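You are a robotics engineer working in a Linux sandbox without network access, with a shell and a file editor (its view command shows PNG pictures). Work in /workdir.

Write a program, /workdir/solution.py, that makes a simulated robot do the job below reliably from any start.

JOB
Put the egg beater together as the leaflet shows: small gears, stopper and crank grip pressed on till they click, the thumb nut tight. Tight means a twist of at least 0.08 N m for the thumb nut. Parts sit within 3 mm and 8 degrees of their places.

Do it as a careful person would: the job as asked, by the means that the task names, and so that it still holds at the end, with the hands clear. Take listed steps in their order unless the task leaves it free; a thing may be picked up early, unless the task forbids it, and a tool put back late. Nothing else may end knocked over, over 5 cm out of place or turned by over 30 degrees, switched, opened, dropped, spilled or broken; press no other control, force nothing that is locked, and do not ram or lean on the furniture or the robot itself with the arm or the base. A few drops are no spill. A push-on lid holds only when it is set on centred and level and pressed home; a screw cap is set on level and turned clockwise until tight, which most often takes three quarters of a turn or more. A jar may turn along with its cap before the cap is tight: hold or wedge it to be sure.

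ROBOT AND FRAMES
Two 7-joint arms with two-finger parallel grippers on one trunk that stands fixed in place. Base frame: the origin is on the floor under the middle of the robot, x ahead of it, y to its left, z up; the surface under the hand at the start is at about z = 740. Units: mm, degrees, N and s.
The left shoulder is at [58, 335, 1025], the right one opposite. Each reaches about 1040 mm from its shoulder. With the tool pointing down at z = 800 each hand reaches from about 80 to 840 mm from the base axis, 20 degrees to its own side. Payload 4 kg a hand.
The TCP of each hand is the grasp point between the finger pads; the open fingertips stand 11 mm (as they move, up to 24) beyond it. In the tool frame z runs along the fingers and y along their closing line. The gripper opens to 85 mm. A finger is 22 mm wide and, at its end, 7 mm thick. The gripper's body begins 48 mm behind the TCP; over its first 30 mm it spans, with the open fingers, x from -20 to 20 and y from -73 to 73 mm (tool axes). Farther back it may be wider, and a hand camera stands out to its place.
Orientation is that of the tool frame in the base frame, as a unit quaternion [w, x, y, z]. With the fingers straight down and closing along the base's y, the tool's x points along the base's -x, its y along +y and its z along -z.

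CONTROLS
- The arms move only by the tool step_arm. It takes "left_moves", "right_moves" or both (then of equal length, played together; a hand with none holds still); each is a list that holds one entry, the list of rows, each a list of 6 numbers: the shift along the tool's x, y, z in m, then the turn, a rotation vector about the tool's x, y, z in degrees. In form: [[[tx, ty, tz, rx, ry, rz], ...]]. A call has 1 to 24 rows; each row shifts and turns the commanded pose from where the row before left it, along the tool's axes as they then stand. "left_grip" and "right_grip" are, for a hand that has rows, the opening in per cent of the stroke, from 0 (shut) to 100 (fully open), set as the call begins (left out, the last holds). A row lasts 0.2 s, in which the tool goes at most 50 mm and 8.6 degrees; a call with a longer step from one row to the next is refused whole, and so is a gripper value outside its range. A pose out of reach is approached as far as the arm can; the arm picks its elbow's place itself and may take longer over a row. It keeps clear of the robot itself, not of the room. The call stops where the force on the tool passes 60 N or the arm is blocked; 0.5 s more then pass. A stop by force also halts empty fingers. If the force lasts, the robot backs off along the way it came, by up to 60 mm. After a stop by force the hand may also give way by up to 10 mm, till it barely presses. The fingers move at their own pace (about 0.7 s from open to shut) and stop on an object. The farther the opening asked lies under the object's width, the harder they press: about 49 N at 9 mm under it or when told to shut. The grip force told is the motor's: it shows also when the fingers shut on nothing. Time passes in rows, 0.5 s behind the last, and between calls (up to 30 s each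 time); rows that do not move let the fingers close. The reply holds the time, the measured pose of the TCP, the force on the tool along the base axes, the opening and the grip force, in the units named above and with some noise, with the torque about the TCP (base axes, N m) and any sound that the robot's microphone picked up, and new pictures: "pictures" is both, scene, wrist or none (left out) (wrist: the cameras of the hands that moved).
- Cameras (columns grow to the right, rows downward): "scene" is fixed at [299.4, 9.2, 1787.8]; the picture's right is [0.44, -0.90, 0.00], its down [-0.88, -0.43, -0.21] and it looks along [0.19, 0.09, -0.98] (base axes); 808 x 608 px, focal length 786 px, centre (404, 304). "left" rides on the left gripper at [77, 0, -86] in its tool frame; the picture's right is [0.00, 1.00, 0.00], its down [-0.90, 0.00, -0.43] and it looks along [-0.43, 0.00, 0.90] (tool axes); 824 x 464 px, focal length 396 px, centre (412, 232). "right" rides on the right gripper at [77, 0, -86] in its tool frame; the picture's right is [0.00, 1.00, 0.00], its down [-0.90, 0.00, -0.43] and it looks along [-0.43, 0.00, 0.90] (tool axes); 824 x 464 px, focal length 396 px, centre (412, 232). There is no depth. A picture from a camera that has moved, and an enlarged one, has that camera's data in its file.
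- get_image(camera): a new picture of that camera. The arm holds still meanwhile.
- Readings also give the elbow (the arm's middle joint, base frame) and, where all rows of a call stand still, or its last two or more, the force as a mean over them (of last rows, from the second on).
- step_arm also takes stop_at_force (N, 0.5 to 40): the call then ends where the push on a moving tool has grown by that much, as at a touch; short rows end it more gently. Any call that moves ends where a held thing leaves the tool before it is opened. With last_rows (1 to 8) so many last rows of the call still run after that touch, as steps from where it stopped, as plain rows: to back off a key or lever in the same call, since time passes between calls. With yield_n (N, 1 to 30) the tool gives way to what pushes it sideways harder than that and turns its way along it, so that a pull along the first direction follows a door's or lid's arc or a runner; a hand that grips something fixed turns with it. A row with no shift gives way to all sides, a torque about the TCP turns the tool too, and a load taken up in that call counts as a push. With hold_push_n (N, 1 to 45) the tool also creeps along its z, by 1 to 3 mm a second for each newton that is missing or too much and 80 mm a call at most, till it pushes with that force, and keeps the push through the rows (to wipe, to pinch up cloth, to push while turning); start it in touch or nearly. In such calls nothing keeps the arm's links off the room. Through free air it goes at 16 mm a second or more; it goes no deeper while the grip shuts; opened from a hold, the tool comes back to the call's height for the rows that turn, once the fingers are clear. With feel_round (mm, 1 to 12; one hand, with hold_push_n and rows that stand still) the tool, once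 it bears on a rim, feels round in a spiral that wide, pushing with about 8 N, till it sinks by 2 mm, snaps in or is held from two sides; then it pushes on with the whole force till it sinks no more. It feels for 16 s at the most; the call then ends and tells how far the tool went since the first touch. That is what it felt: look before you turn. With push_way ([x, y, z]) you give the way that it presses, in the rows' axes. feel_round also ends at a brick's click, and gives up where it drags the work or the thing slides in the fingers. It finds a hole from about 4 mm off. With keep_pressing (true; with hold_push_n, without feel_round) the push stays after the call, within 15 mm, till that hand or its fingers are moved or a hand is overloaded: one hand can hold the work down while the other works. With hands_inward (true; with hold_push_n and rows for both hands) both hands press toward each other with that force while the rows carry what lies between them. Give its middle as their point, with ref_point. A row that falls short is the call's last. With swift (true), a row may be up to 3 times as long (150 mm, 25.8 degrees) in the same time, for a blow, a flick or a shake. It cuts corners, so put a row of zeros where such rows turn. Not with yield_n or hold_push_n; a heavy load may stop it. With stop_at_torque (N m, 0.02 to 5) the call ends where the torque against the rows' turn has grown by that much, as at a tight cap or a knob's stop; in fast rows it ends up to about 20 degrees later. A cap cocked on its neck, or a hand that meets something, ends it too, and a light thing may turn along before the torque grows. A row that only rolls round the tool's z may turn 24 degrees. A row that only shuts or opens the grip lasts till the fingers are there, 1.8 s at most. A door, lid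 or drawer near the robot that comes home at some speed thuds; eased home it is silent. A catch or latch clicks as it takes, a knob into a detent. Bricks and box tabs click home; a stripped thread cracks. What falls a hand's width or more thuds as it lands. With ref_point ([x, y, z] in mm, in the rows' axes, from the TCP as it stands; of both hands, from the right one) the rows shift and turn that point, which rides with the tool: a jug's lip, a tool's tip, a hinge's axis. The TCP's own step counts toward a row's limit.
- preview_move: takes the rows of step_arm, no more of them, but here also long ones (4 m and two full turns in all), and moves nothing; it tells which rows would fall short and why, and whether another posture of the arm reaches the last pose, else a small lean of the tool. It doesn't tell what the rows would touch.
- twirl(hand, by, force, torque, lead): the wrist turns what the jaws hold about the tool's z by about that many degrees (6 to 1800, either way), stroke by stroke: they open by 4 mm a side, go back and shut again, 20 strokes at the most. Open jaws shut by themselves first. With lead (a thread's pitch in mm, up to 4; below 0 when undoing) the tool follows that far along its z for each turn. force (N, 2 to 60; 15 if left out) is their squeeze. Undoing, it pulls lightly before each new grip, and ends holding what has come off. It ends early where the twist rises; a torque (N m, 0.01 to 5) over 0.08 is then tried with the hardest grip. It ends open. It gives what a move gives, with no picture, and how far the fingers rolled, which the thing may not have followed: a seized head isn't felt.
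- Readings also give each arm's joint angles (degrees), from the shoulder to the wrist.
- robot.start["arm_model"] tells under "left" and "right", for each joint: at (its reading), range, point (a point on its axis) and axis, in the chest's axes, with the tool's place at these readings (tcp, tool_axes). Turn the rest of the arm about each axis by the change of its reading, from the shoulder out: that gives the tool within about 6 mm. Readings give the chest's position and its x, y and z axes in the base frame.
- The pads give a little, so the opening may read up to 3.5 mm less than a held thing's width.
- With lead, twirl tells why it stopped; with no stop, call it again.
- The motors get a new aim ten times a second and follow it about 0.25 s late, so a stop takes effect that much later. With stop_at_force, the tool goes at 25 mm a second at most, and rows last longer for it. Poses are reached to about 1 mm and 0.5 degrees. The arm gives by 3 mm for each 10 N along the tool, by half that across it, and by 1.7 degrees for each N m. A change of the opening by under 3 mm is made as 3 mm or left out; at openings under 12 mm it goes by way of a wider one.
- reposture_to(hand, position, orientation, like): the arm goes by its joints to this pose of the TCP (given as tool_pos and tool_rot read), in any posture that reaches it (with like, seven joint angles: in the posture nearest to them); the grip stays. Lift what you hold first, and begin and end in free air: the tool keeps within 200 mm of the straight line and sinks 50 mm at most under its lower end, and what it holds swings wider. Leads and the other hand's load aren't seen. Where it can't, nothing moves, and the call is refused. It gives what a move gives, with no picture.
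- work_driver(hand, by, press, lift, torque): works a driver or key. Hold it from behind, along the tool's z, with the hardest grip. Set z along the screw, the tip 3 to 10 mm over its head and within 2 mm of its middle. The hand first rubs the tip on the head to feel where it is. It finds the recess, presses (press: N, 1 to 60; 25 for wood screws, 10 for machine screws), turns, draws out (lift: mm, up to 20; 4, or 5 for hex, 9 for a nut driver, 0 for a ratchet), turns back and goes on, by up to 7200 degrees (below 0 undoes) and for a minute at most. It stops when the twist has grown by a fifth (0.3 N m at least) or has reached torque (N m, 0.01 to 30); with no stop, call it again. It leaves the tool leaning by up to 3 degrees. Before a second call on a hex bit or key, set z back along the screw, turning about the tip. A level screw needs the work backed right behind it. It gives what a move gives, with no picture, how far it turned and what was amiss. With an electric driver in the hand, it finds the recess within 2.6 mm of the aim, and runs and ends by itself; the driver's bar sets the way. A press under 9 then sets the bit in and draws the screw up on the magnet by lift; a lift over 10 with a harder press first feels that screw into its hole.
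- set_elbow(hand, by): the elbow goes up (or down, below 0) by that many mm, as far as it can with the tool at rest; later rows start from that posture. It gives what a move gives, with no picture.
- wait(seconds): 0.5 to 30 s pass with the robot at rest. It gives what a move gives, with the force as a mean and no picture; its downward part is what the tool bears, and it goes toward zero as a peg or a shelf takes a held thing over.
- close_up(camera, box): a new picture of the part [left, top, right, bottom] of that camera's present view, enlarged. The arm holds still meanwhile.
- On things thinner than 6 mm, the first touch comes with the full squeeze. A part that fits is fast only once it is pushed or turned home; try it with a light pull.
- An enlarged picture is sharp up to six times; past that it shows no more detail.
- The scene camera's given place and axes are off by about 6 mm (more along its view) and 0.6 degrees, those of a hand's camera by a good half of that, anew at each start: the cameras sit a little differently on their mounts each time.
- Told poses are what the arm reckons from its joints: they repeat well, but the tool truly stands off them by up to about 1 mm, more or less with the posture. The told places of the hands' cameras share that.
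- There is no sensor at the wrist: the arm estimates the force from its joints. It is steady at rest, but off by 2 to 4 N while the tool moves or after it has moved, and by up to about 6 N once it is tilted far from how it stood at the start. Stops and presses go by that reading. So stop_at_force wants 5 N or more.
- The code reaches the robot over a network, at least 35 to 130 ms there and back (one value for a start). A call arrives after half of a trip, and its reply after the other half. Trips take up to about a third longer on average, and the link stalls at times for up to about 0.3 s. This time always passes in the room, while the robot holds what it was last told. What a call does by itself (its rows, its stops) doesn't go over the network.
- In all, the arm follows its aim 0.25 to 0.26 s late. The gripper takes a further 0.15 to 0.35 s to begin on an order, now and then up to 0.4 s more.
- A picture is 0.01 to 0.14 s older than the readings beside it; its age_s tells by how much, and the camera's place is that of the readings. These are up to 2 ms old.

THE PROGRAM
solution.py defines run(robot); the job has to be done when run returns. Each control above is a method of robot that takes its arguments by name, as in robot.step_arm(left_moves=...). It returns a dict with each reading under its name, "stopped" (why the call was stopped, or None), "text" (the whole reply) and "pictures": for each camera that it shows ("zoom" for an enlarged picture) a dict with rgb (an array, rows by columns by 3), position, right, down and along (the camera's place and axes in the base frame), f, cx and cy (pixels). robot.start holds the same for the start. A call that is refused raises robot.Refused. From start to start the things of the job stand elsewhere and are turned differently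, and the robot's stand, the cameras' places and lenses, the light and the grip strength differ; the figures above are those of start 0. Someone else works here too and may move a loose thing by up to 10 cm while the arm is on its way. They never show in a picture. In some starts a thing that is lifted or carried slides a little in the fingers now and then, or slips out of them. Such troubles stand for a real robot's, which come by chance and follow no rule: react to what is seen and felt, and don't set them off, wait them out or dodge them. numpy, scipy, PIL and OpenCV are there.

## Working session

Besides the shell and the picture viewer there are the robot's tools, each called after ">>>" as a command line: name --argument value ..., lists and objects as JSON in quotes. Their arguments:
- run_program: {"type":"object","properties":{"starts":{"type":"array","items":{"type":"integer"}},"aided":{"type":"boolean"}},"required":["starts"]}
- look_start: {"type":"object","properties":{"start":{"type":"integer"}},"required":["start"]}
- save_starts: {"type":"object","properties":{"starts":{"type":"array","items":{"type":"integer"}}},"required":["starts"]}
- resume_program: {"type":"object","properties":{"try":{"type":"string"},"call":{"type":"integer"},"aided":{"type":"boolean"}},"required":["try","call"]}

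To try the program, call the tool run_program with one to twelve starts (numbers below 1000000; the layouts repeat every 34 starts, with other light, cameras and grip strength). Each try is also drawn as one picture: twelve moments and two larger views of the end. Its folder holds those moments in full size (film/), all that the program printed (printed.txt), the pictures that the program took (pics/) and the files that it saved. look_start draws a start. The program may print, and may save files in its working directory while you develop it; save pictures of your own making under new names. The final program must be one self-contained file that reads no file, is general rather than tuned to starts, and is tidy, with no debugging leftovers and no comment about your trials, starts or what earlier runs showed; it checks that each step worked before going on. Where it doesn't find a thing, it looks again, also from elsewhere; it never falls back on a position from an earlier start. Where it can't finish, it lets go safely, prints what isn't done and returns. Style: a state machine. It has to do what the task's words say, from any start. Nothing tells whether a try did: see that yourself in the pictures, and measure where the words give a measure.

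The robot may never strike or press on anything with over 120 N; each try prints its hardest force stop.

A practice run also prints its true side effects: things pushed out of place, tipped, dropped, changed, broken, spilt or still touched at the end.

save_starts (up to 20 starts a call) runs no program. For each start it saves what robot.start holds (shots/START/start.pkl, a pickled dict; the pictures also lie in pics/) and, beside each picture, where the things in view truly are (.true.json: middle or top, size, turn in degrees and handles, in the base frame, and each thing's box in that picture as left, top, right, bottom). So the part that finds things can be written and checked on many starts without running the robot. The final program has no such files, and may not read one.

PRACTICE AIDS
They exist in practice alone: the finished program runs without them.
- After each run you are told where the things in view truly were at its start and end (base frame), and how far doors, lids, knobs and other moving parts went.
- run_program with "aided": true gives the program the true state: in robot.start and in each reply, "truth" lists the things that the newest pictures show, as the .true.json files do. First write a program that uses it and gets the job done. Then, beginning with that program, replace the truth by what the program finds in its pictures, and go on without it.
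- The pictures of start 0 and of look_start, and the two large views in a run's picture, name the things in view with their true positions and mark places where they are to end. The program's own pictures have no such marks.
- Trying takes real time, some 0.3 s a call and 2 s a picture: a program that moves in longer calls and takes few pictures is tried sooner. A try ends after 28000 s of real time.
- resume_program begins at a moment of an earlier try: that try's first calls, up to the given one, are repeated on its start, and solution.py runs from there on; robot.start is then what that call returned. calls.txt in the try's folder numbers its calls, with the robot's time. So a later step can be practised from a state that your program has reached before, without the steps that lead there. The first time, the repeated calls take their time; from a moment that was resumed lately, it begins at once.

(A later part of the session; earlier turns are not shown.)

>>> run_program --starts '[371,372,373,374,378,379,388,390,391,395,397,400]'

```text
start 371: the program ran to its end; ended at 1511 s after 877 calls; force stops 0; side effects: none; picture: runs/054_start371/film.png
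truly, at the start (base frame, mm): beater tub middle [429.0, 54.0, 788.0], turned -91.0 degrees; gear deck middle [508.0, 281.0, 774.0], turned 99.0 degrees; whisk head middle [526.0, -78.0, 786.0], turned -3.0 degrees; whisk head middle [560.0, -200.0, 765.0], turned -139.0 degrees; crank wheel middle [332.0, 218.0, 764.0], turned 166.0 degrees; steel collar middle [245.0, 51.0, 751.0], turned 161.0 degrees; small gear middle [520.0, 19.0, 754.0], turned -152.0 degrees; small gear middle [261.0, -7.0, 754.0], turned 64.0 degrees; thumb nut middle [366.0, -220.0, 756.0], turned 65.0 degrees; crank grip middle [598.0, -28.0, 750.0], turned -38.0 degrees; filler stopper middle [315.0, -39.0, 757.0], turned 179.0 degrees; whisk stand middle [495.0, -182.0, 782.0], turned -91.0 degrees; egg beater leaflet middle [744.0, 101.0, 873.0], turned -97.0 degrees; egg beater board middle [399.0, 55.0, 744.0], turned -91.0 degrees; red napkin middle [456.0, -472.0, 756.0], its own corners [[417.0, -500.0, 741.0], [361.0, -435.0, 741.0], [437.0, -376.0, 750.0], [566.0, -562.0, 741.0]], 27% lying open
truly, at the end (base frame, mm): beater tub middle [436.0, 63.0, 788.0], turned -99.0 degrees; gear deck middle [436.0, 64.0, 848.0], turned -99.0 degrees; whisk head middle [430.0, 21.0, 810.0], turned -99.0 degrees; whisk head middle [443.0, 108.0, 810.0], turned -49.0 degrees; crank wheel middle [433.0, 46.0, 854.0], turned -99.0 degrees; steel collar middle [436.0, 64.0, 860.0], turned 71.0 degrees; small gear middle [430.0, 21.0, 843.0], turned -54.0 degrees; small gear middle [443.0, 108.0, 843.0], turned -25.0 degrees; thumb nut middle [436.0, 64.0, 873.0], turned -28.0 degrees; crank grip middle [427.0, 7.0, 874.0], turned -174.0 degrees; filler stopper middle [385.0, 2.0, 837.0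], turned 163.0 degrees; red napkin middle [456.0, -472.0, 756.0], its own corners [[417.0, -500.0, 741.0], [361.0, -435.0, 741.0], [437.0, -376.0, 750.0], [566.0, -562.0, 741.0]], 27% lying open; egg bread half middle [368.0, -665.0, 748.0], turned -93.0 degrees; egg bread half middle [456.0, -665.0, 748.0], turned -88.0 degrees; egg bread half middle [280.0, -665.0, 748.0], turned -86.0 degrees; egg carrier middle [475.0, 675.0, 770.0], turned -90.0 degrees
The egg beater is put together.

start 372: the program ran to its end; ended at 1501 s after 954 calls; force stops 0; side effects: none; picture: runs/054_start372/film.png
truly, at the start (base frame, mm): beater tub middle [593.0, -41.0, 788.0], turned -175.0 degrees; gear deck middle [678.0, 139.0, 774.0], turned -95.0 degrees; whisk head middle [751.0, -146.0, 764.0], turned 78.0 degrees; whisk head middle [561.0, -235.0, 767.0], turned 139.0 degrees; crank wheel middle [523.0, 128.0, 764.0], turned -87.0 degrees; steel collar middle [607.0, -203.0, 751.0], turned 66.0 degrees; small gear middle [381.0, -208.0, 753.0], turned -104.0 degrees; small gear middle [731.0, -311.0, 753.0], turned 164.0 degrees; thumb nut middle [368.0, -24.0, 748.0], turned -114.0 degrees; crank grip middle [458.0, 47.0, 758.0], turned 146.0 degrees; filler stopper middle [449.0, -206.0, 757.0], turned -149.0 degrees; egg beater board middle [554.0, -105.0, 744.0], turned -89.0 degrees; whisk stand middle [657.0, -338.0, 782.0], turned -89.0 degrees
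truly, at the end (base frame, mm): beater tub middle [596.0, -39.0, 788.0], turned 180.0 degrees; gear deck middle [597.0, -39.0, 848.0], turned 180.0 degrees; whisk head middle [641.0, -40.0, 810.0], turned 47.0 degrees; whisk head middle [552.0, -39.0, 810.0], turned 99.0 degrees; crank wheel middle [578.0, -40.0, 854.0], turned 180.0 degrees; steel collar middle [597.0, -40.0, 860.0], turned 149.0 degrees; small gear middle [552.0, -39.0, 843.0], turned 52.0 degrees; small gear middle [641.0, -40.0, 843.0], turned 165.0 degrees; thumb nut middle [597.0, -39.0, 873.0], turned 67.0 degrees; crank grip middle [539.0, -40.0, 874.0], turned 95.0 degrees; filler stopper middle [528.0, 1.0, 837.0], turned 123.0 degrees; egg carrier middle [625.0, 475.0, 770.0], turned -90.0 degrees; red napkin middle [606.0, -672.0, 756.0], its own corners [[567.0, -700.0, 741.0], [511.0, -634.0, 741.0], [587.0, -576.0, 750.0], [716.0, -762.0, 741.0]], 27% lying open; whisk stand middle [658.0, -338.0, 782.0], turned -89.0 degrees
Setback at 'second whisk in its hole': the right arm was stopped in row 5 (right hand): the held thing left the tool; the commanded pose is now the measured one.
The egg beater is put together.

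start 373: the program ran to its end; ended at 1441 s after 870 calls; force stops 0; side effects: none; picture: runs/054_start373/film.png
truly, at the start (base frame, mm): beater tub middle [599.0, -82.0, 788.0], turned -91.0 degrees; gear deck middle [656.0, 203.0, 774.0], turned -68.0 degrees; whisk head middle [740.0, -105.0, 763.0], turned 63.0 degrees; whisk head middle [481.0, -296.0, 767.0], turned -167.0 degrees; crank wheel middle [467.0, 238.0, 764.0], turned -117.0 degrees; steel collar middle [687.0, -118.0, 751.0], turned -52.0 degrees; small gear middle [742.0, -363.0, 752.0], turned 60.0 degrees; small gear middle [406.0, -62.0, 754.0], turned -80.0 degrees; thumb nut middle [509.0, -113.0, 756.0], turned -73.0 degrees; crank grip middle [481.0, -184.0, 758.0], turned 154.0 degrees; filler stopper middle [588.0, -319.0, 757.0], turned 107.0 degrees; whisk stand middle [667.0, -318.0, 782.0], turned -91.0 degrees; egg beater board middle [569.0, -82.0, 744.0], turned -91.0 degrees
truly, at the end (base frame, mm): beater tub middle [604.0, -77.0, 788.0], turned -95.0 degrees; gear deck middle [604.0, -77.0, 848.0], turned -95.0 degrees; whisk head middle [601.0, -121.0, 810.0], turned 71.0 degrees; whisk head middle [607.0, -33.0, 810.0], turned 83.0 degrees; crank wheel middle [603.0, -94.0, 854.0], turned -94.0 degrees; steel collar middle [604.0, -77.0, 860.0], turned -157.0 degrees; small gear middle [607.0, -33.0, 843.0], turned 11.0 degrees; small gear middle [601.0, -121.0, 843.0], turned -166.0 degrees; thumb nut middle [604.0, -77.0, 873.0], turned 8.0 degrees; crank grip middle [600.0, -134.0, 874.0], turned -160.0 degrees; filler stopper middle [559.0, -142.0, 837.0], turned 105.0 degrees; red napkin middle [606.0, -622.0, 756.0], its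 own corners [[567.0, -650.0, 741.0], [511.0, -584.0, 741.0], [587.0, -526.0, 750.0], [716.0, -712.0, 741.0]], 27% lying open; egg carrier middle [625.0, 525.0, 770.0], turned -90.0 degrees; egg bread half middle [430.0, -815.0, 748.0], turned -86.0 degrees
Setback at 'collar on the post': the collar has slipped out of the fingers.
The egg beater is put together.

start 374: the program ran to its end; ended at 1474 s after 885 calls; force stops 0; side effects: none; picture: runs/054_start374/film.png
truly, at the start (base frame, mm): beater tub middle [529.0, -38.0, 788.0], turned -92.0 degrees; gear deck middle [594.0, 241.0, 774.0], turned -143.0 degrees; whisk head middle [624.0, 5.0, 767.0], turned -88.0 degrees; whisk head middle [448.0, -182.0, 767.0], turned 39.0 degrees; crank wheel middle [379.0, 58.0, 764.0], turned 28.0 degrees; steel collar middle [420.0, -25.0, 751.0], turned 99.0 degrees; small gear middle [658.0, -155.0, 754.0], turned -179.0 degrees; small gear middle [343.0, -57.0, 754.0], turned 85.0 degrees; thumb nut middle [362.0, 266.0, 756.0], turned 154.0 degrees; crank grip middle [323.0, 171.0, 754.0], turned 139.0 degrees; filler stopper middle [338.0, -222.0, 757.0], turned -103.0 degrees; whisk stand middle [591.0, -276.0, 782.0], turned -92.0 degrees; egg beater board middle [499.0, -38.0, 744.0], turned -92.0 degrees; egg beater leaflet middle [852.0, -27.0, 873.0], turned -91.0 degrees
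truly, at the end (base frame, mm): beater tub middle [531.0, -39.0, 788.0], turned -94.0 degrees; gear deck middle [531.0, -38.0, 848.0], turned -94.0 degrees; whisk head middle [529.0, -82.0, 810.0], turned 37.0 degrees; whisk head middle [534.0, 5.0, 810.0], turned 59.0 degrees; crank wheel middle [530.0, -56.0, 854.0], turned -94.0 degrees; steel collar middle [531.0, -38.0, 860.0], turned 30.0 degrees; small gear middle [529.0, -82.0, 843.0], turned 101.0 degrees; small gear middle [534.0, 5.0, 843.0], turned -18.0 degrees; thumb nut middle [531.0, -38.0, 873.0], turned -107.0 degrees; crank grip middle [528.0, -95.0, 874.0], turned 79.0 degrees; filler stopper middle [486.0, -104.0, 837.0], turned -99.0 degrees; red napkin middle [556.0, -572.0, 756.0], its own corners [[517.0, -600.0, 741.0], [461.0, -535.0, 741.0], [537.0, -476.0, 750.0], [666.0, -662.0, 741.0]], 27% lying open; egg carrier middle [575.0, 575.0, 770.0], turned -90.0 degrees; egg bread half middle [380.0, -765.0, 748.0], turned -86.0 degrees; egg bread half middle [468.0, -765.0, 748.0], turned -93.0 degrees; whisk stand middle [592.0, -276.0, 782.0], turned -92.0 degrees
The egg beater is put together.

start 378: the program ran to its end; ended at 1383 s after 818 calls; force stops 0; side effects: none; picture: runs/054_start378/film.png
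truly, at the start (base frame, mm): beater tub middle [609.0, -35.0, 788.0], turned -57.0 degrees; gear deck middle [594.0, 334.0, 774.0], turned -86.0 degrees; whisk head middle [475.0, -305.0, 767.0], turned -77.0 degrees; whisk head middle [856.0, -353.0, 776.0], turned 128.0 degrees; crank wheel middle [420.0, 296.0, 764.0], turned 11.0 degrees; steel collar middle [732.0, 45.0, 751.0], turned -95.0 degrees; small gear middle [436.0, -27.0, 754.0], turned 75.0 degrees; small gear middle [454.0, -89.0, 754.0], turned 102.0 degrees; thumb nut middle [478.0, 79.0, 756.0], turned -16.0 degrees; crank grip middle [433.0, -159.0, 758.0], turned 115.0 degrees; filler stopper middle [752.0, -43.0, 752.0], turned 89.0 degrees; whisk stand middle [663.0, -253.0, 782.0], turned -91.0 degrees; egg beater board middle [568.0, -16.0, 744.0], turned -91.0 degrees; red napkin middle [606.0, -522.0, 756.0], its own corners [[567.0, -550.0, 741.0], [511.0, -484.0, 741.0], [587.0, -426.0, 750.0], [716.0, -612.0, 741.0]], 27% lying open
truly, at the end (base frame, mm): beater tub middle [610.0, -31.0, 788.0], turned -58.0 degrees; gear deck middle [610.0, -31.0, 848.0], turned 122.0 degrees; whisk head middle [587.0, 7.0, 810.0], turned 65.0 degrees; whisk head middle [633.0, -68.0, 810.0], turned 167.0 degrees; crank wheel middle [601.0, -16.0, 854.0], turned 121.0 degrees; steel collar middle [611.0, -31.0, 860.0], turned -94.0 degrees; small gear middle [587.0, 7.0, 843.0], turned -162.0 degrees; small gear middle [633.0, -68.0, 843.0], turned -134.0 degrees; thumb nut middle [610.0, -31.0, 873.0], turned 97.0 degrees; crank grip middle [581.0, 18.0, 874.0], turned 140.0 degrees; filler stopper middle [608.0, 49.0, 837.0], turned 64.0 degrees; egg bread half middle [430.0, -715.0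, 748.0], turned -86.0 degrees; red napkin middle [606.0, -522.0, 756.0], its own corners [[567.0, -550.0, 741.0], [511.0, -484.0, 741.0], [587.0, -426.0, 750.0], [716.0, -612.0, 741.0]], 27% lying open; egg bread half middle [518.0, -715.0, 748.0], turned -93.0 degrees; egg carrier middle [625.0, 625.0, 770.0], turned -90.0 degrees
Could not make sure of: first whisk in its hole.

start 379: the program ran to its end; ended at 1461 s after 877 calls; force stops 0; side effects: none; picture: runs/054_start379/film.png
truly, at the start (base frame, mm): beater tub middle [454.0, 125.0, 788.0], turned -178.0 degrees; gear deck middle [589.0, 399.0, 774.0], turned -121.0 degrees; whisk head middle [610.0, -249.0, 786.0], turned -113.0 degrees; whisk head middle [508.0, -176.0, 767.0], turned -75.0 degrees; crank wheel middle [309.0, 202.0, 761.0], turned -98.0 degrees; steel collar middle [494.0, 263.0, 751.0], turned -122.0 degrees; small gear middle [573.0, -22.0, 754.0], turned 141.0 degrees; small gear middle [621.0, 141.0, 754.0], turned -106.0 degrees; thumb nut middle [450.0, -68.0, 756.0], turned -87.0 degrees; crank grip middle [635.0, -8.0, 758.0], turned 107.0 degrees; filler stopper middle [676.0, -70.0, 752.0], turned 89.0 degrees; whisk stand middle [590.0, -136.0, 782.0], turned -91.0 degrees; egg beater board middle [493.0, 100.0, 744.0], turned -91.0 degrees; red napkin middle [556.0, -472.0, 756.0], its own corners [[517.0, -500.0, 741.0], [461.0, -435.0, 741.0], [537.0, -376.0, 750.0], [666.0, -562.0, 741.0]], 27% lying open; egg beater leaflet middle [838.0, 49.0, 873.0], turned -88.0 degrees
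truly, at the end (base frame, mm): beater tub middle [455.0, 125.0, 788.0], turned -180.0 degrees; gear deck middle [455.0, 124.0, 848.0], turned 0.0 degrees; whisk head middle [411.0, 126.0, 810.0], turned 160.0 degrees; whisk head middle [499.0, 124.0, 810.0], turned 14.0 degrees; crank wheel middle [473.0, 125.0, 854.0], turned 0.0 degrees; steel collar middle [455.0, 124.0, 860.0], turned -104.0 degrees; small gear middle [411.0, 126.0, 843.0], turned -106.0 degrees; small gear middle [499.0, 124.0, 843.0], turned -103.0 degrees; thumb nut middle [455.0, 124.0, 873.0], turned -90.0 degrees; crank grip middle [513.0, 125.0, 874.0], turned -168.0 degrees; filler stopper middle [524.0, 84.0, 837.0], turned -64.0 degrees; egg bread half middle [380.0, -665.0, 748.0], turned -86.0 degrees; red napkin middle [556.0, -472.0, 756.0], its own corners [[517.0, -500.0, 741.0], [461.0, -435.0, 741.0], [537.0, -376.0, 750.0], [666.0, -562.0, 741.0]], 27% lying open; egg bread half middle [468.0, -665.0, 748.0], turned -93.0 degrees; egg bread half middle [556.0, -665.0, 748.0], turned -88.0 degrees; egg carrier middle [575.0, 675.0, 770.0], turned -90.0 degrees
Setback at 'crank grip pressed on': the crank grip is not where it was.
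The egg beater is put together.

start 388: the program ran to its end; ended at 2484 s after 1522 calls; force stops 0; side effects: none; picture: runs/054_start388/film.png
truly, at the start (base frame, mm): beater tub middle [576.0, -186.0, 788.0], turned -88.0 degrees; gear deck middle [639.0, 88.0, 774.0], turned -71.0 degrees; whisk head middle [723.0, -294.0, 763.0], turned 46.0 degrees; whisk head middle [765.0, -450.0, 759.0], turned 42.0 degrees; crank wheel middle [437.0, 51.0, 764.0], turned 90.0 degrees; steel collar middle [435.0, -379.0, 751.0], turned 64.0 degrees; small gear middle [514.0, -19.0, 754.0], turned -168.0 degrees; small gear middle [469.0, -154.0, 754.0], turned -126.0 degrees; thumb nut middle [523.0, -315.0, 756.0], turned 95.0 degrees; crank grip middle [397.0, -205.0, 758.0], turned 115.0 degrees; filler stopper middle [440.0, -450.0, 757.0], turned 94.0 degrees; whisk stand middle [653.0, -419.0, 782.0], turned -88.0 degrees; red napkin middle [606.0, -672.0, 756.0], its own corners [[567.0, -700.0, 741.0], [511.0, -635.0, 741.0], [587.0, -576.0, 750.0], [716.0, -762.0, 741.0]], 27% lying open; egg beater board middle [546.0, -187.0, 744.0], turned -88.0 degrees
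truly, at the end (base frame, mm): beater tub middle [573.0, -188.0, 788.0], turned -88.0 degrees; gear deck middle [572.0, -189.0, 848.0], turned -88.0 degrees; whisk head middle [573.0, -233.0, 811.0], turned -7.0 degrees; crank wheel middle [437.0, 51.0, 764.0], turned 90.0 degrees; steel collar middle [436.0, -379.0, 751.0], turned 64.0 degrees; small gear middle [515.0, -19.0, 754.0], turned -168.0 degrees; small gear middle [469.0, -154.0, 754.0], turned -126.0 degrees; thumb nut middle [523.0, -315.0, 756.0], turned 95.0 degrees; crank grip middle [397.0, -205.0, 758.0], turned 115.0 degrees; filler stopper middle [440.0, -450.0, 757.0], turned 94.0 degrees; egg carrier middle [625.0, 475.0, 770.0], turned -90.0 degrees; whisk stand middle [653.0, -419.0, 782.0], turned -88.0 degrees; red napkin middle [606.0, -672.0, 756.0], its own corners [[567.0, -700.0, 741.0], [511.0, -635.0, 741.0], [587.0, -576.0, 750.0], [716.0, -762.0, 741.0]], 27% lying open
Setback at 'deck on the tub': the deck does not go into its place.
Setback at 'first whisk in its hole': the whisk has slipped out of the fingers.
Setback at 'first whisk in its hole': the fingers met something on their way to the whisk.
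Setback at 'first whisk in its hole': the whisk does not go into its place.
Setback at 'first whisk in its hole': the whisk does not go into its place.
Setback at 'first whisk in its hole': the whisk cannot be taken as it lies.
Setback at 'second whisk in its hole': no loose whisk is to be seen.
Setback at 'second whisk in its hole': the whisk cannot be taken as it lies.
Setback at 'second whisk in its hole': no loose whisk is to be seen.
Setback at 'second whisk in its hole': no loose whisk is to be seen.
Setback at 'second whisk in its hole': no loose whisk is to be seen.
Setback at 'second whisk in its hole': the whisk is not where it was.
Setback at 'second whisk in its hole': the whisk cannot be taken as it lies.
Setback at 'second whisk in its hole': no loose whisk is to be seen.
Setback at 'second whisk in its hole': the whisk is not where it was.
Not done: second whisk in its hole; first small gear pressed on; second small gear pressed on; stopper pressed in; crank wheel on the post; collar on the post; thumb nut tight; crank grip pressed on. The last trouble: the whisk is not where it was.

start 390: the program ran to its end; ended at 2616 s after 1580 calls; force stops 0; side effects: beater grip on the floor; picture: runs/054_start390/film.png
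truly, at the start (base frame, mm): beater tub middle [645.0, -129.0, 788.0], turned -89.0 degrees; gear deck middle [729.0, 165.0, 774.0], turned -91.0 degrees; whisk head middle [742.0, -194.0, 767.0], turned -127.0 degrees; whisk head middle [829.0, -327.0, 776.0], turned 72.0 degrees; crank wheel middle [468.0, 97.0, 764.0], turned 33.0 degrees; steel collar middle [605.0, 120.0, 751.0], turned -105.0 degrees; small gear middle [604.0, 21.0, 754.0], turned -163.0 degrees; small gear middle [636.0, -450.0, 754.0], turned -124.0 degrees; thumb nut middle [559.0, -400.0, 756.0], turned 52.0 degrees; crank grip middle [540.0, -62.0, 758.0], turned -33.0 degrees; filler stopper middle [522.0, -225.0, 757.0], turned -49.0 degrees; whisk stand middle [719.0, -363.0, 782.0], turned -89.0 degrees; egg beater board middle [615.0, -130.0, 744.0], turned -89.0 degrees
truly, at the end (base frame, mm): beater tub middle [650.0, -127.0, 788.0], turned -91.0 degrees; gear deck middle [650.0, -128.0, 848.0], turned -91.0 degrees; whisk head middle [650.0, -173.0, 810.0], turned 131.0 degrees; whisk head middle [651.0, -84.0, 810.0], turned -175.0 degrees; crank wheel middle [651.0, -147.0, 854.0], turned -89.0 degrees; steel collar middle [651.0, -129.0, 860.0], turned -165.0 degrees; small gear middle [650.0, -173.0, 843.0], turned -135.0 degrees; small gear middle [651.0, -84.0, 843.0], turned 163.0 degrees; thumb nut middle [650.0, -128.0, 873.0], turned -45.0 degrees; filler stopper middle [609.0, -196.0, 837.0], turned -56.0 degrees; egg carrier middle [675.0, 475.0, 770.0], turned -90.0 degrees; red napkin middle [656.0, -672.0, 756.0], its own corners [[617.0, -700.0, 741.0], [561.0, -634.0, 741.0], [637.0, -576.0, 750.0], [766.0, -761.0, 741.0]], 27% lying open
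Setback at 'first whisk in its hole': the left arm was stopped in row 23 (left hand): the held thing left the tool; the commanded pose is now the measured one.
Setback at 'second whisk in its hole': the left arm was stopped in row 9 (left hand): the held thing left the tool; the commanded pose is now the measured one.
Setback at 'crank grip pressed on': the left arm was stopped in row 11 (left hand): the held thing left the tool; the commanded pose is now the measured one.
Setback at 'crank grip pressed on': no loose crank grip is to be seen.
Setback at 'crank grip pressed on': no loose crank grip is to be seen.
Setback at 'crank grip pressed on': no loose crank grip is to be seen.
Setback at 'crank grip pressed on': the crank grip is not where it was.
Setback at 'crank grip pressed on': no loose crank grip is to be seen.
Setback at 'crank grip pressed on': no loose crank grip is to be seen.
Setback at 'crank grip pressed on': no loose crank grip is to be seen.
Setback at 'crank grip pressed on': no loose crank grip is to be seen.
Not done: crank grip pressed on. The last trouble: no loose crank grip is to be seen.

start 391: the program ran to its end; ended at 1426 s after 834 calls; force stops 0; side effects: none; picture: runs/054_start391/film.png
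truly, at the start (base frame, mm): beater tub middle [461.0, -40.0, 788.0], turned -2.0 degrees; gear deck middle [552.0, 264.0, 774.0], turned -71.0 degrees; whisk head middle [651.0, -241.0, 768.0], turned -84.0 degrees; whisk head middle [664.0, -5.0, 763.0], turned 52.0 degrees; crank wheel middle [371.0, 260.0, 764.0], turned -76.0 degrees; steel collar middle [425.0, 345.0, 751.0], turned -98.0 degrees; small gear middle [335.0, 44.0, 754.0], turned 120.0 degrees; small gear middle [509.0, -282.0, 754.0], turned 36.0 degrees; thumb nut middle [386.0, -130.0, 756.0], turned 25.0 degrees; crank grip middle [642.0, 78.0, 758.0], turned 19.0 degrees; filler stopper middle [423.0, -255.0, 757.0], turned -88.0 degrees; egg beater board middle [495.0, 9.0, 744.0], turned -91.0 degrees; whisk stand middle [593.0, -227.0, 782.0], turned -91.0 degrees; egg beater leaflet middle [848.0, 118.0, 873.0], turned -90.0 degrees; red napkin middle [556.0, -472.0, 756.0], its own corners [[517.0, -500.0, 741.0], [461.0, -435.0, 741.0], [537.0, -376.0, 750.0], [666.0, -562.0, 741.0]], 27% lying open
truly, at the end (base frame, mm): beater tub middle [462.0, -44.0, 788.0], turned -3.0 degrees; gear deck middle [462.0, -44.0, 848.0], turned -4.0 degrees; whisk head middle [418.0, -42.0, 810.0], turned 47.0 degrees; whisk head middle [506.0, -47.0, 810.0], turned -142.0 degrees; crank wheel middle [479.0, -45.0, 854.0], turned -3.0 degrees; steel collar middle [461.0, -43.0, 860.0], turned -143.0 degrees; small gear middle [506.0, -47.0, 843.0], turned 127.0 degrees; small gear middle [418.0, -42.0, 843.0], turned 41.0 degrees; thumb nut middle [462.0, -44.0, 873.0], turned -73.0 degrees; crank grip middle [519.0, -47.0, 874.0], turned 165.0 degrees; filler stopper middle [528.0, -88.0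, 837.0], turned -5.0 degrees; egg bread half middle [380.0, -665.0, 748.0], turned -86.0 degrees; red napkin middle [556.0, -472.0, 756.0], its own corners [[517.0, -500.0, 741.0], [461.0, -435.0, 741.0], [537.0, -376.0, 750.0], [666.0, -562.0, 741.0]], 27% lying open; egg bread half middle [468.0, -665.0, 748.0], turned -93.0 degrees; egg bread half middle [556.0, -665.0, 748.0], turned -88.0 degrees; egg carrier middle [575.0, 675.0, 770.0], turned -90.0 degrees
Setback at 'crank wheel on the post': the crank wheel is not where it was.
The egg beater is put together.

start 395: the program ran to its end; ended at 1426 s after 860 calls; force stops 0; side effects: none; picture: runs/054_start395/film.png
truly, at the start (base frame, mm): beater tub middle [586.0, 26.0, 788.0], turned 170.0 degrees; gear deck middle [607.0, 194.0, 774.0], turned -91.0 degrees; whisk head middle [448.0, -18.0, 767.0], turned 79.0 degrees; whisk head middle [408.0, -122.0, 767.0], turned 140.0 degrees; crank wheel middle [489.0, 207.0, 764.0], turned -89.0 degrees; steel collar middle [375.0, 212.0, 751.0], turned -131.0 degrees; small gear middle [373.0, -257.0, 754.0], turned -138.0 degrees; small gear middle [424.0, -346.0, 754.0], turned 72.0 degrees; thumb nut middle [344.0, 120.0, 754.0], turned -147.0 degrees; crank grip middle [406.0, 75.0, 758.0], turned 87.0 degrees; filler stopper middle [545.0, -217.0, 757.0], turned 73.0 degrees; egg beater board middle [516.0, -39.0, 744.0], turned -91.0 degrees; whisk stand middle [611.0, -276.0, 782.0], turned -91.0 degrees
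truly, at the end (base frame, mm): beater tub middle [588.0, 24.0, 788.0], turned 169.0 degrees; gear deck middle [588.0, 24.0, 848.0], turned 168.0 degrees; whisk head middle [545.0, 32.0, 810.0], turned 124.0 degrees; whisk head middle [631.0, 16.0, 810.0], turned -166.0 degrees; crank wheel middle [571.0, 28.0, 854.0], turned 168.0 degrees; steel collar middle [589.0, 24.0, 860.0], turned 80.0 degrees; small gear middle [545.0, 32.0, 843.0], turned 32.0 degrees; small gear middle [631.0, 16.0, 843.0], turned -84.0 degrees; thumb nut middle [588.0, 24.0, 873.0], turned 43.0 degrees; crank grip middle [532.0, 37.0, 874.0], turned 102.0 degrees; filler stopper middle [529.0, 77.0, 837.0], turned -12.0 degrees; red napkin middle [556.0, -572.0, 756.0], its own corners [[517.0, -600.0, 741.0], [461.0, -535.0, 741.0], [537.0, -476.0, 750.0], [666.0, -662.0, 741.0]], 27% lying open; egg carrier middle [575.0, 575.0, 770.0], turned -90.0 degrees; egg bread half middle [380.0, -765.0, 748.0], turned -86.0 degrees; egg bread half middle [468.0, -765.0, 748.0], turned -93.0 degrees; egg bread half middle [556.0, -765.0, 748.0], turned -88.0 degrees
The egg beater is put together.

start 397: the program ran to its end; ended at 1348 s after 825 calls; force stops 0; side effects: none; picture: runs/054_start397/film.png
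truly, at the start (base frame, mm): beater tub middle [483.0, 48.0, 788.0], turned 87.0 degrees; gear deck middle [603.0, 266.0, 774.0], turned 25.0 degrees; whisk head middle [379.0, -191.0, 767.0], turned -31.0 degrees; whisk head middle [688.0, -263.0, 763.0], turned -114.0 degrees; crank wheel middle [361.0, 201.0, 764.0], turned -74.0 degrees; steel collar middle [631.0, 126.0, 751.0], turned -54.0 degrees; small gear middle [402.0, -246.0, 754.0], turned 1.0 degrees; small gear middle [327.0, -154.0, 751.0], turned -100.0 degrees; thumb nut middle [465.0, -212.0, 756.0], turned 93.0 degrees; crank grip middle [575.0, 138.0, 758.0], turned 92.0 degrees; filler stopper middle [316.0, 19.0, 749.0], turned 164.0 degrees; whisk stand middle [605.0, -175.0, 782.0], turned -90.0 degrees; egg beater board middle [505.0, 60.0, 744.0], turned -90.0 degrees; red napkin middle [556.0, -472.0, 756.0], its own corners [[517.0, -500.0, 741.0], [461.0, -435.0, 741.0], [537.0, -376.0, 750.0], [666.0, -562.0, 741.0]], 27% lying open; egg beater leaflet middle [833.0, -48.0, 873.0], turned -90.0 degrees
truly, at the end (base frame, mm): beater tub middle [486.0, 49.0, 788.0], turned 87.0 degrees; gear deck middle [486.0, 49.0, 848.0], turned 86.0 degrees; whisk head middle [489.0, 93.0, 810.0], turned 31.0 degrees; whisk head middle [483.0, 4.0, 810.0], turned -119.0 degrees; crank wheel middle [487.0, 66.0, 854.0], turned 86.0 degrees; steel collar middle [486.0, 48.0, 860.0], turned -140.0 degrees; small gear middle [483.0, 4.0, 843.0], turned 100.0 degrees; small gear middle [489.0, 93.0, 843.0], turned 10.0 degrees; thumb nut middle [486.0, 49.0, 873.0], turned 172.0 degrees; crank grip middle [489.0, 106.0, 874.0], turned 69.0 degrees; filler stopper middle [531.0, 115.0, 837.0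], turned -21.0 degrees; egg bread half middle [380.0, -665.0, 748.0], turned -86.0 degrees; red napkin middle [556.0, -472.0, 756.0], its own corners [[517.0, -500.0, 741.0], [461.0, -435.0, 741.0], [537.0, -376.0, 750.0], [666.0, -562.0, 741.0]], 27% lying open; egg bread half middle [468.0, -665.0, 748.0], turned -93.0 degrees; egg bread half middle [556.0, -665.0, 748.0], turned -88.0 degrees; egg carrier middle [575.0, 675.0, 770.0], turned -90.0 degrees
Setback at 'first whisk in its hole': the whisk has slipped out of the fingers.
Setback at 'collar on the post': the left arm was stopped in row 12 (left hand): the held thing left the tool; the commanded pose is now the measured one.
The egg beater is put together.

start 400: the program ran to its end; ended at 2321 s after 1421 calls; force stops 0; side effects: none; picture: runs/054_start400/film.png
truly, at the start (base frame, mm): beater tub middle [589.0, -135.0, 788.0], turned -87.0 degrees; gear deck middle [641.0, 139.0, 774.0], turned 21.0 degrees; whisk head middle [666.0, -261.0, 767.0], turned 103.0 degrees; whisk head middle [484.0, -322.0, 767.0], turned 53.0 degrees; crank wheel middle [408.0, 115.0, 764.0], turned -146.0 degrees; steel collar middle [548.0, -21.0, 751.0], turned -107.0 degrees; small gear middle [646.0, -17.0, 754.0], turned 176.0 degrees; small gear middle [712.0, -168.0, 754.0], turned 9.0 degrees; thumb nut middle [469.0, -80.0, 756.0], turned -70.0 degrees; crank grip middle [666.0, -170.0, 758.0], turned 139.0 degrees; filler stopper middle [378.0, -327.0, 749.0], turned 162.0 degrees; egg beater board middle [559.0, -137.0, 744.0], turned -87.0 degrees; whisk stand middle [671.0, -366.0, 782.0], turned -87.0 degrees; egg beater leaflet middle [892.0, -6.0, 873.0], turned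 -85.0 degrees
truly, at the end (base frame, mm): beater tub middle [595.0, -138.0, 788.0], turned -92.0 degrees; gear deck middle [617.0, -139.0, 848.0], turned -94.0 degrees; whisk head middle [619.0, -187.0, 813.0], turned 59.0 degrees; whisk head middle [619.0, -95.0, 810.0], turned 78.0 degrees; crank wheel middle [615.0, -156.0, 855.0], turned -93.0 degrees; steel collar middle [616.0, -138.0, 861.0], turned 15.0 degrees; small gear middle [619.0, -95.0, 843.0], turned -142.0 degrees; small gear middle [615.0, -183.0, 846.0], turned 102.0 degrees; thumb nut middle [617.0, -139.0, 873.0], turned -168.0 degrees; crank grip middle [670.0, -171.0, 758.0], turned 141.0 degrees; filler stopper middle [572.0, -205.0, 837.0], turned 161.0 degrees; red napkin middle [606.0, -622.0, 756.0], its own corners [[567.0, -650.0, 741.0], [511.0, -584.0, 741.0], [587.0, -526.0, 750.0], [716.0, -712.0, 741.0]], 27% lying open; egg carrier middle [625.0, 525.0, 770.0], turned -90.0 degrees; egg bread half middle [430.0, -815.0, 748.0], turned -86.0 degrees; whisk stand middle [672.0, -366.0, 782.0], turned -87.0 degrees
Setback at 'deck on the tub': the deck does not go into its place.
Setback at 'collar on the post': the collar is not where it was.
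Setback at 'crank grip pressed on': the crank grip cannot be taken as it lies.
Setback at 'crank grip pressed on': the crank grip cannot be taken as it lies.
Setback at 'crank grip pressed on': the crank grip cannot be taken as it lies.
Setback at 'crank grip pressed on': the crank grip cannot be taken as it lies.
Setback at 'crank grip pressed on': the crank grip cannot be taken as it lies.
Setback at 'crank grip pressed on': the crank grip cannot be taken as it lies.
Setback at 'crank grip pressed on': the crank grip cannot be taken as it lies.
Setback at 'crank grip pressed on': the crank grip cannot be taken as it lies.
Setback at 'crank grip pressed on': the crank grip cannot be taken as it lies.
Not done: crank grip pressed on. The last trouble: the crank grip cannot be taken as it lies.
```

```bash
cd /workdir; cmp solution.py v/final_3.py && echo same; for s in 388 400; do ls runs/054_start$s/pics | grep png | sort -n | sed 's/.png//; s/_zoom/z/; s/_left/l/; s/_right/r/' | head -230 | tr '\n' ' '; echo; echo; done
```

```text
same
000l 000r 000_scene 011l 014l 018l 021l 025l 032r 035r 039r 043r 046r 050r 053r 057r 063r 067r 073l 076l 080l 083l 087l 093l 096l 100z 103z 109z 113z 116z 119z 123z 126z 132z 136z 143r 146z 154z 212z 223l 226l 229l 235r 238r 241r 247z 250z 255r 258z 266z 276r 279r 282r 285r 288z 291z 295z 302z 303r 315r 318r 321z 324z 328z 336r 339r 347l 350l 353l 358r 361r 364r 368z 371z 374z 377z 380z 383z 387z 396z 407z 410z 414z 423z 424l 431z 432l 440z 441l 450z 462r 465r 470l 473l 476l 482r 485r 488r 493z 496z 501z 505z 510l 513l 516l 521r 524r 527r 531z 534z 537z 540z 543z 546z 553z 556z 562z 571z 572l 579z 580l 588z 589l 598z 609r 613r 618l 621l 624l 629r 632r 635r 641z 645z 648l 651l 654l 659r 662r 665r 668z 671z 677l 680l 683l 688r 691r 694r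 699z 702z 707z 711z 716r 719r 724l 727l 730l 735r 738r 741r 745z 748z 751z 754z 759l 762l 765l 770r 773r 776r 783z 786z 791z 794z 799l 802l 805l 811r 814r 817r 823z 826z 829z 832z 835z 845z 846l 853z 854l 910z 911l 928r 931r 934z 937z 941z 948z 949r 965r 970r 975r 978r 981z 986z 991l 994l 997l 1002r 1005r 1008r 1011z 1014z 1020l 1023l 1026l 1031r 1034r 1037r 1040z 1043z 1048r 1051r 1056l 1059l 1062l 1067r 1070r 1073r 1077z 1080z 

000l 000r 000_scene 010l 014l 017l 021l 024l 030r 034r 037r 041r 044r 048r 051r 055r 061r 065r 071l 074l 078l 081l 085l 091l 094l 100z 104z 108z 111z 114z 118z 121z 127z 130z 134z 137z 141z 144z 147z 153z 157z 160l 163z 171z 231z 240l 243l 246l 252r 255r 258r 262z 265z 270z 274z 279r 282z 290z 302r 305r 309r 312r 315z 318z 321z 330z 341z 344z 347z 358z 359l 374r 377r 380z 383z 387z 395z 396r 409r 412r 415z 421z 424z 431z 432r 447r 450r 463r 469r 472z 476z 484z 492z 493l 507r 510r 528r 531r 534z 537z 540z 548z 549r 561r 564r 567r 570r 582r 585r 588r 591r 594r 597r 600r 605r 617r 620r 623r 626r 629r 632r 635r 640r 652r 655r 658r 661r 664r 667r 681r 684r 690r 693r 696r 699r 702r 705r 716r 719r 722z 725z 729z 734z 737z 745z 746r 759r 763r 771z 774z 779z 786z 787r 804r 807r 810z 813z 816z 819z 826r 829r 834l 838l 841l 846r 849r 852r 855z 858z 861z 870z 871r 885r 888r 891z 894z 897z 904z 905r 917r 920r 923r 957r 991r 1025r 1058r 1102r 1153r 1156r 1159z 1162z 1167r 1170r 1175l 1178l 1181l 1186r 1189r 1192r 1196z 1199z 1204r 1207r 1212l 1215l 1218l 1223r 1226r 1229r 1232z 1235z 1240r 1243r 1248l 1251l 1254l 1261r 1264r 1267r 1270z 1273z 1276z 1279z 1284r 1287r 1293l 1296l 1299l 1304r 1307r 
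```

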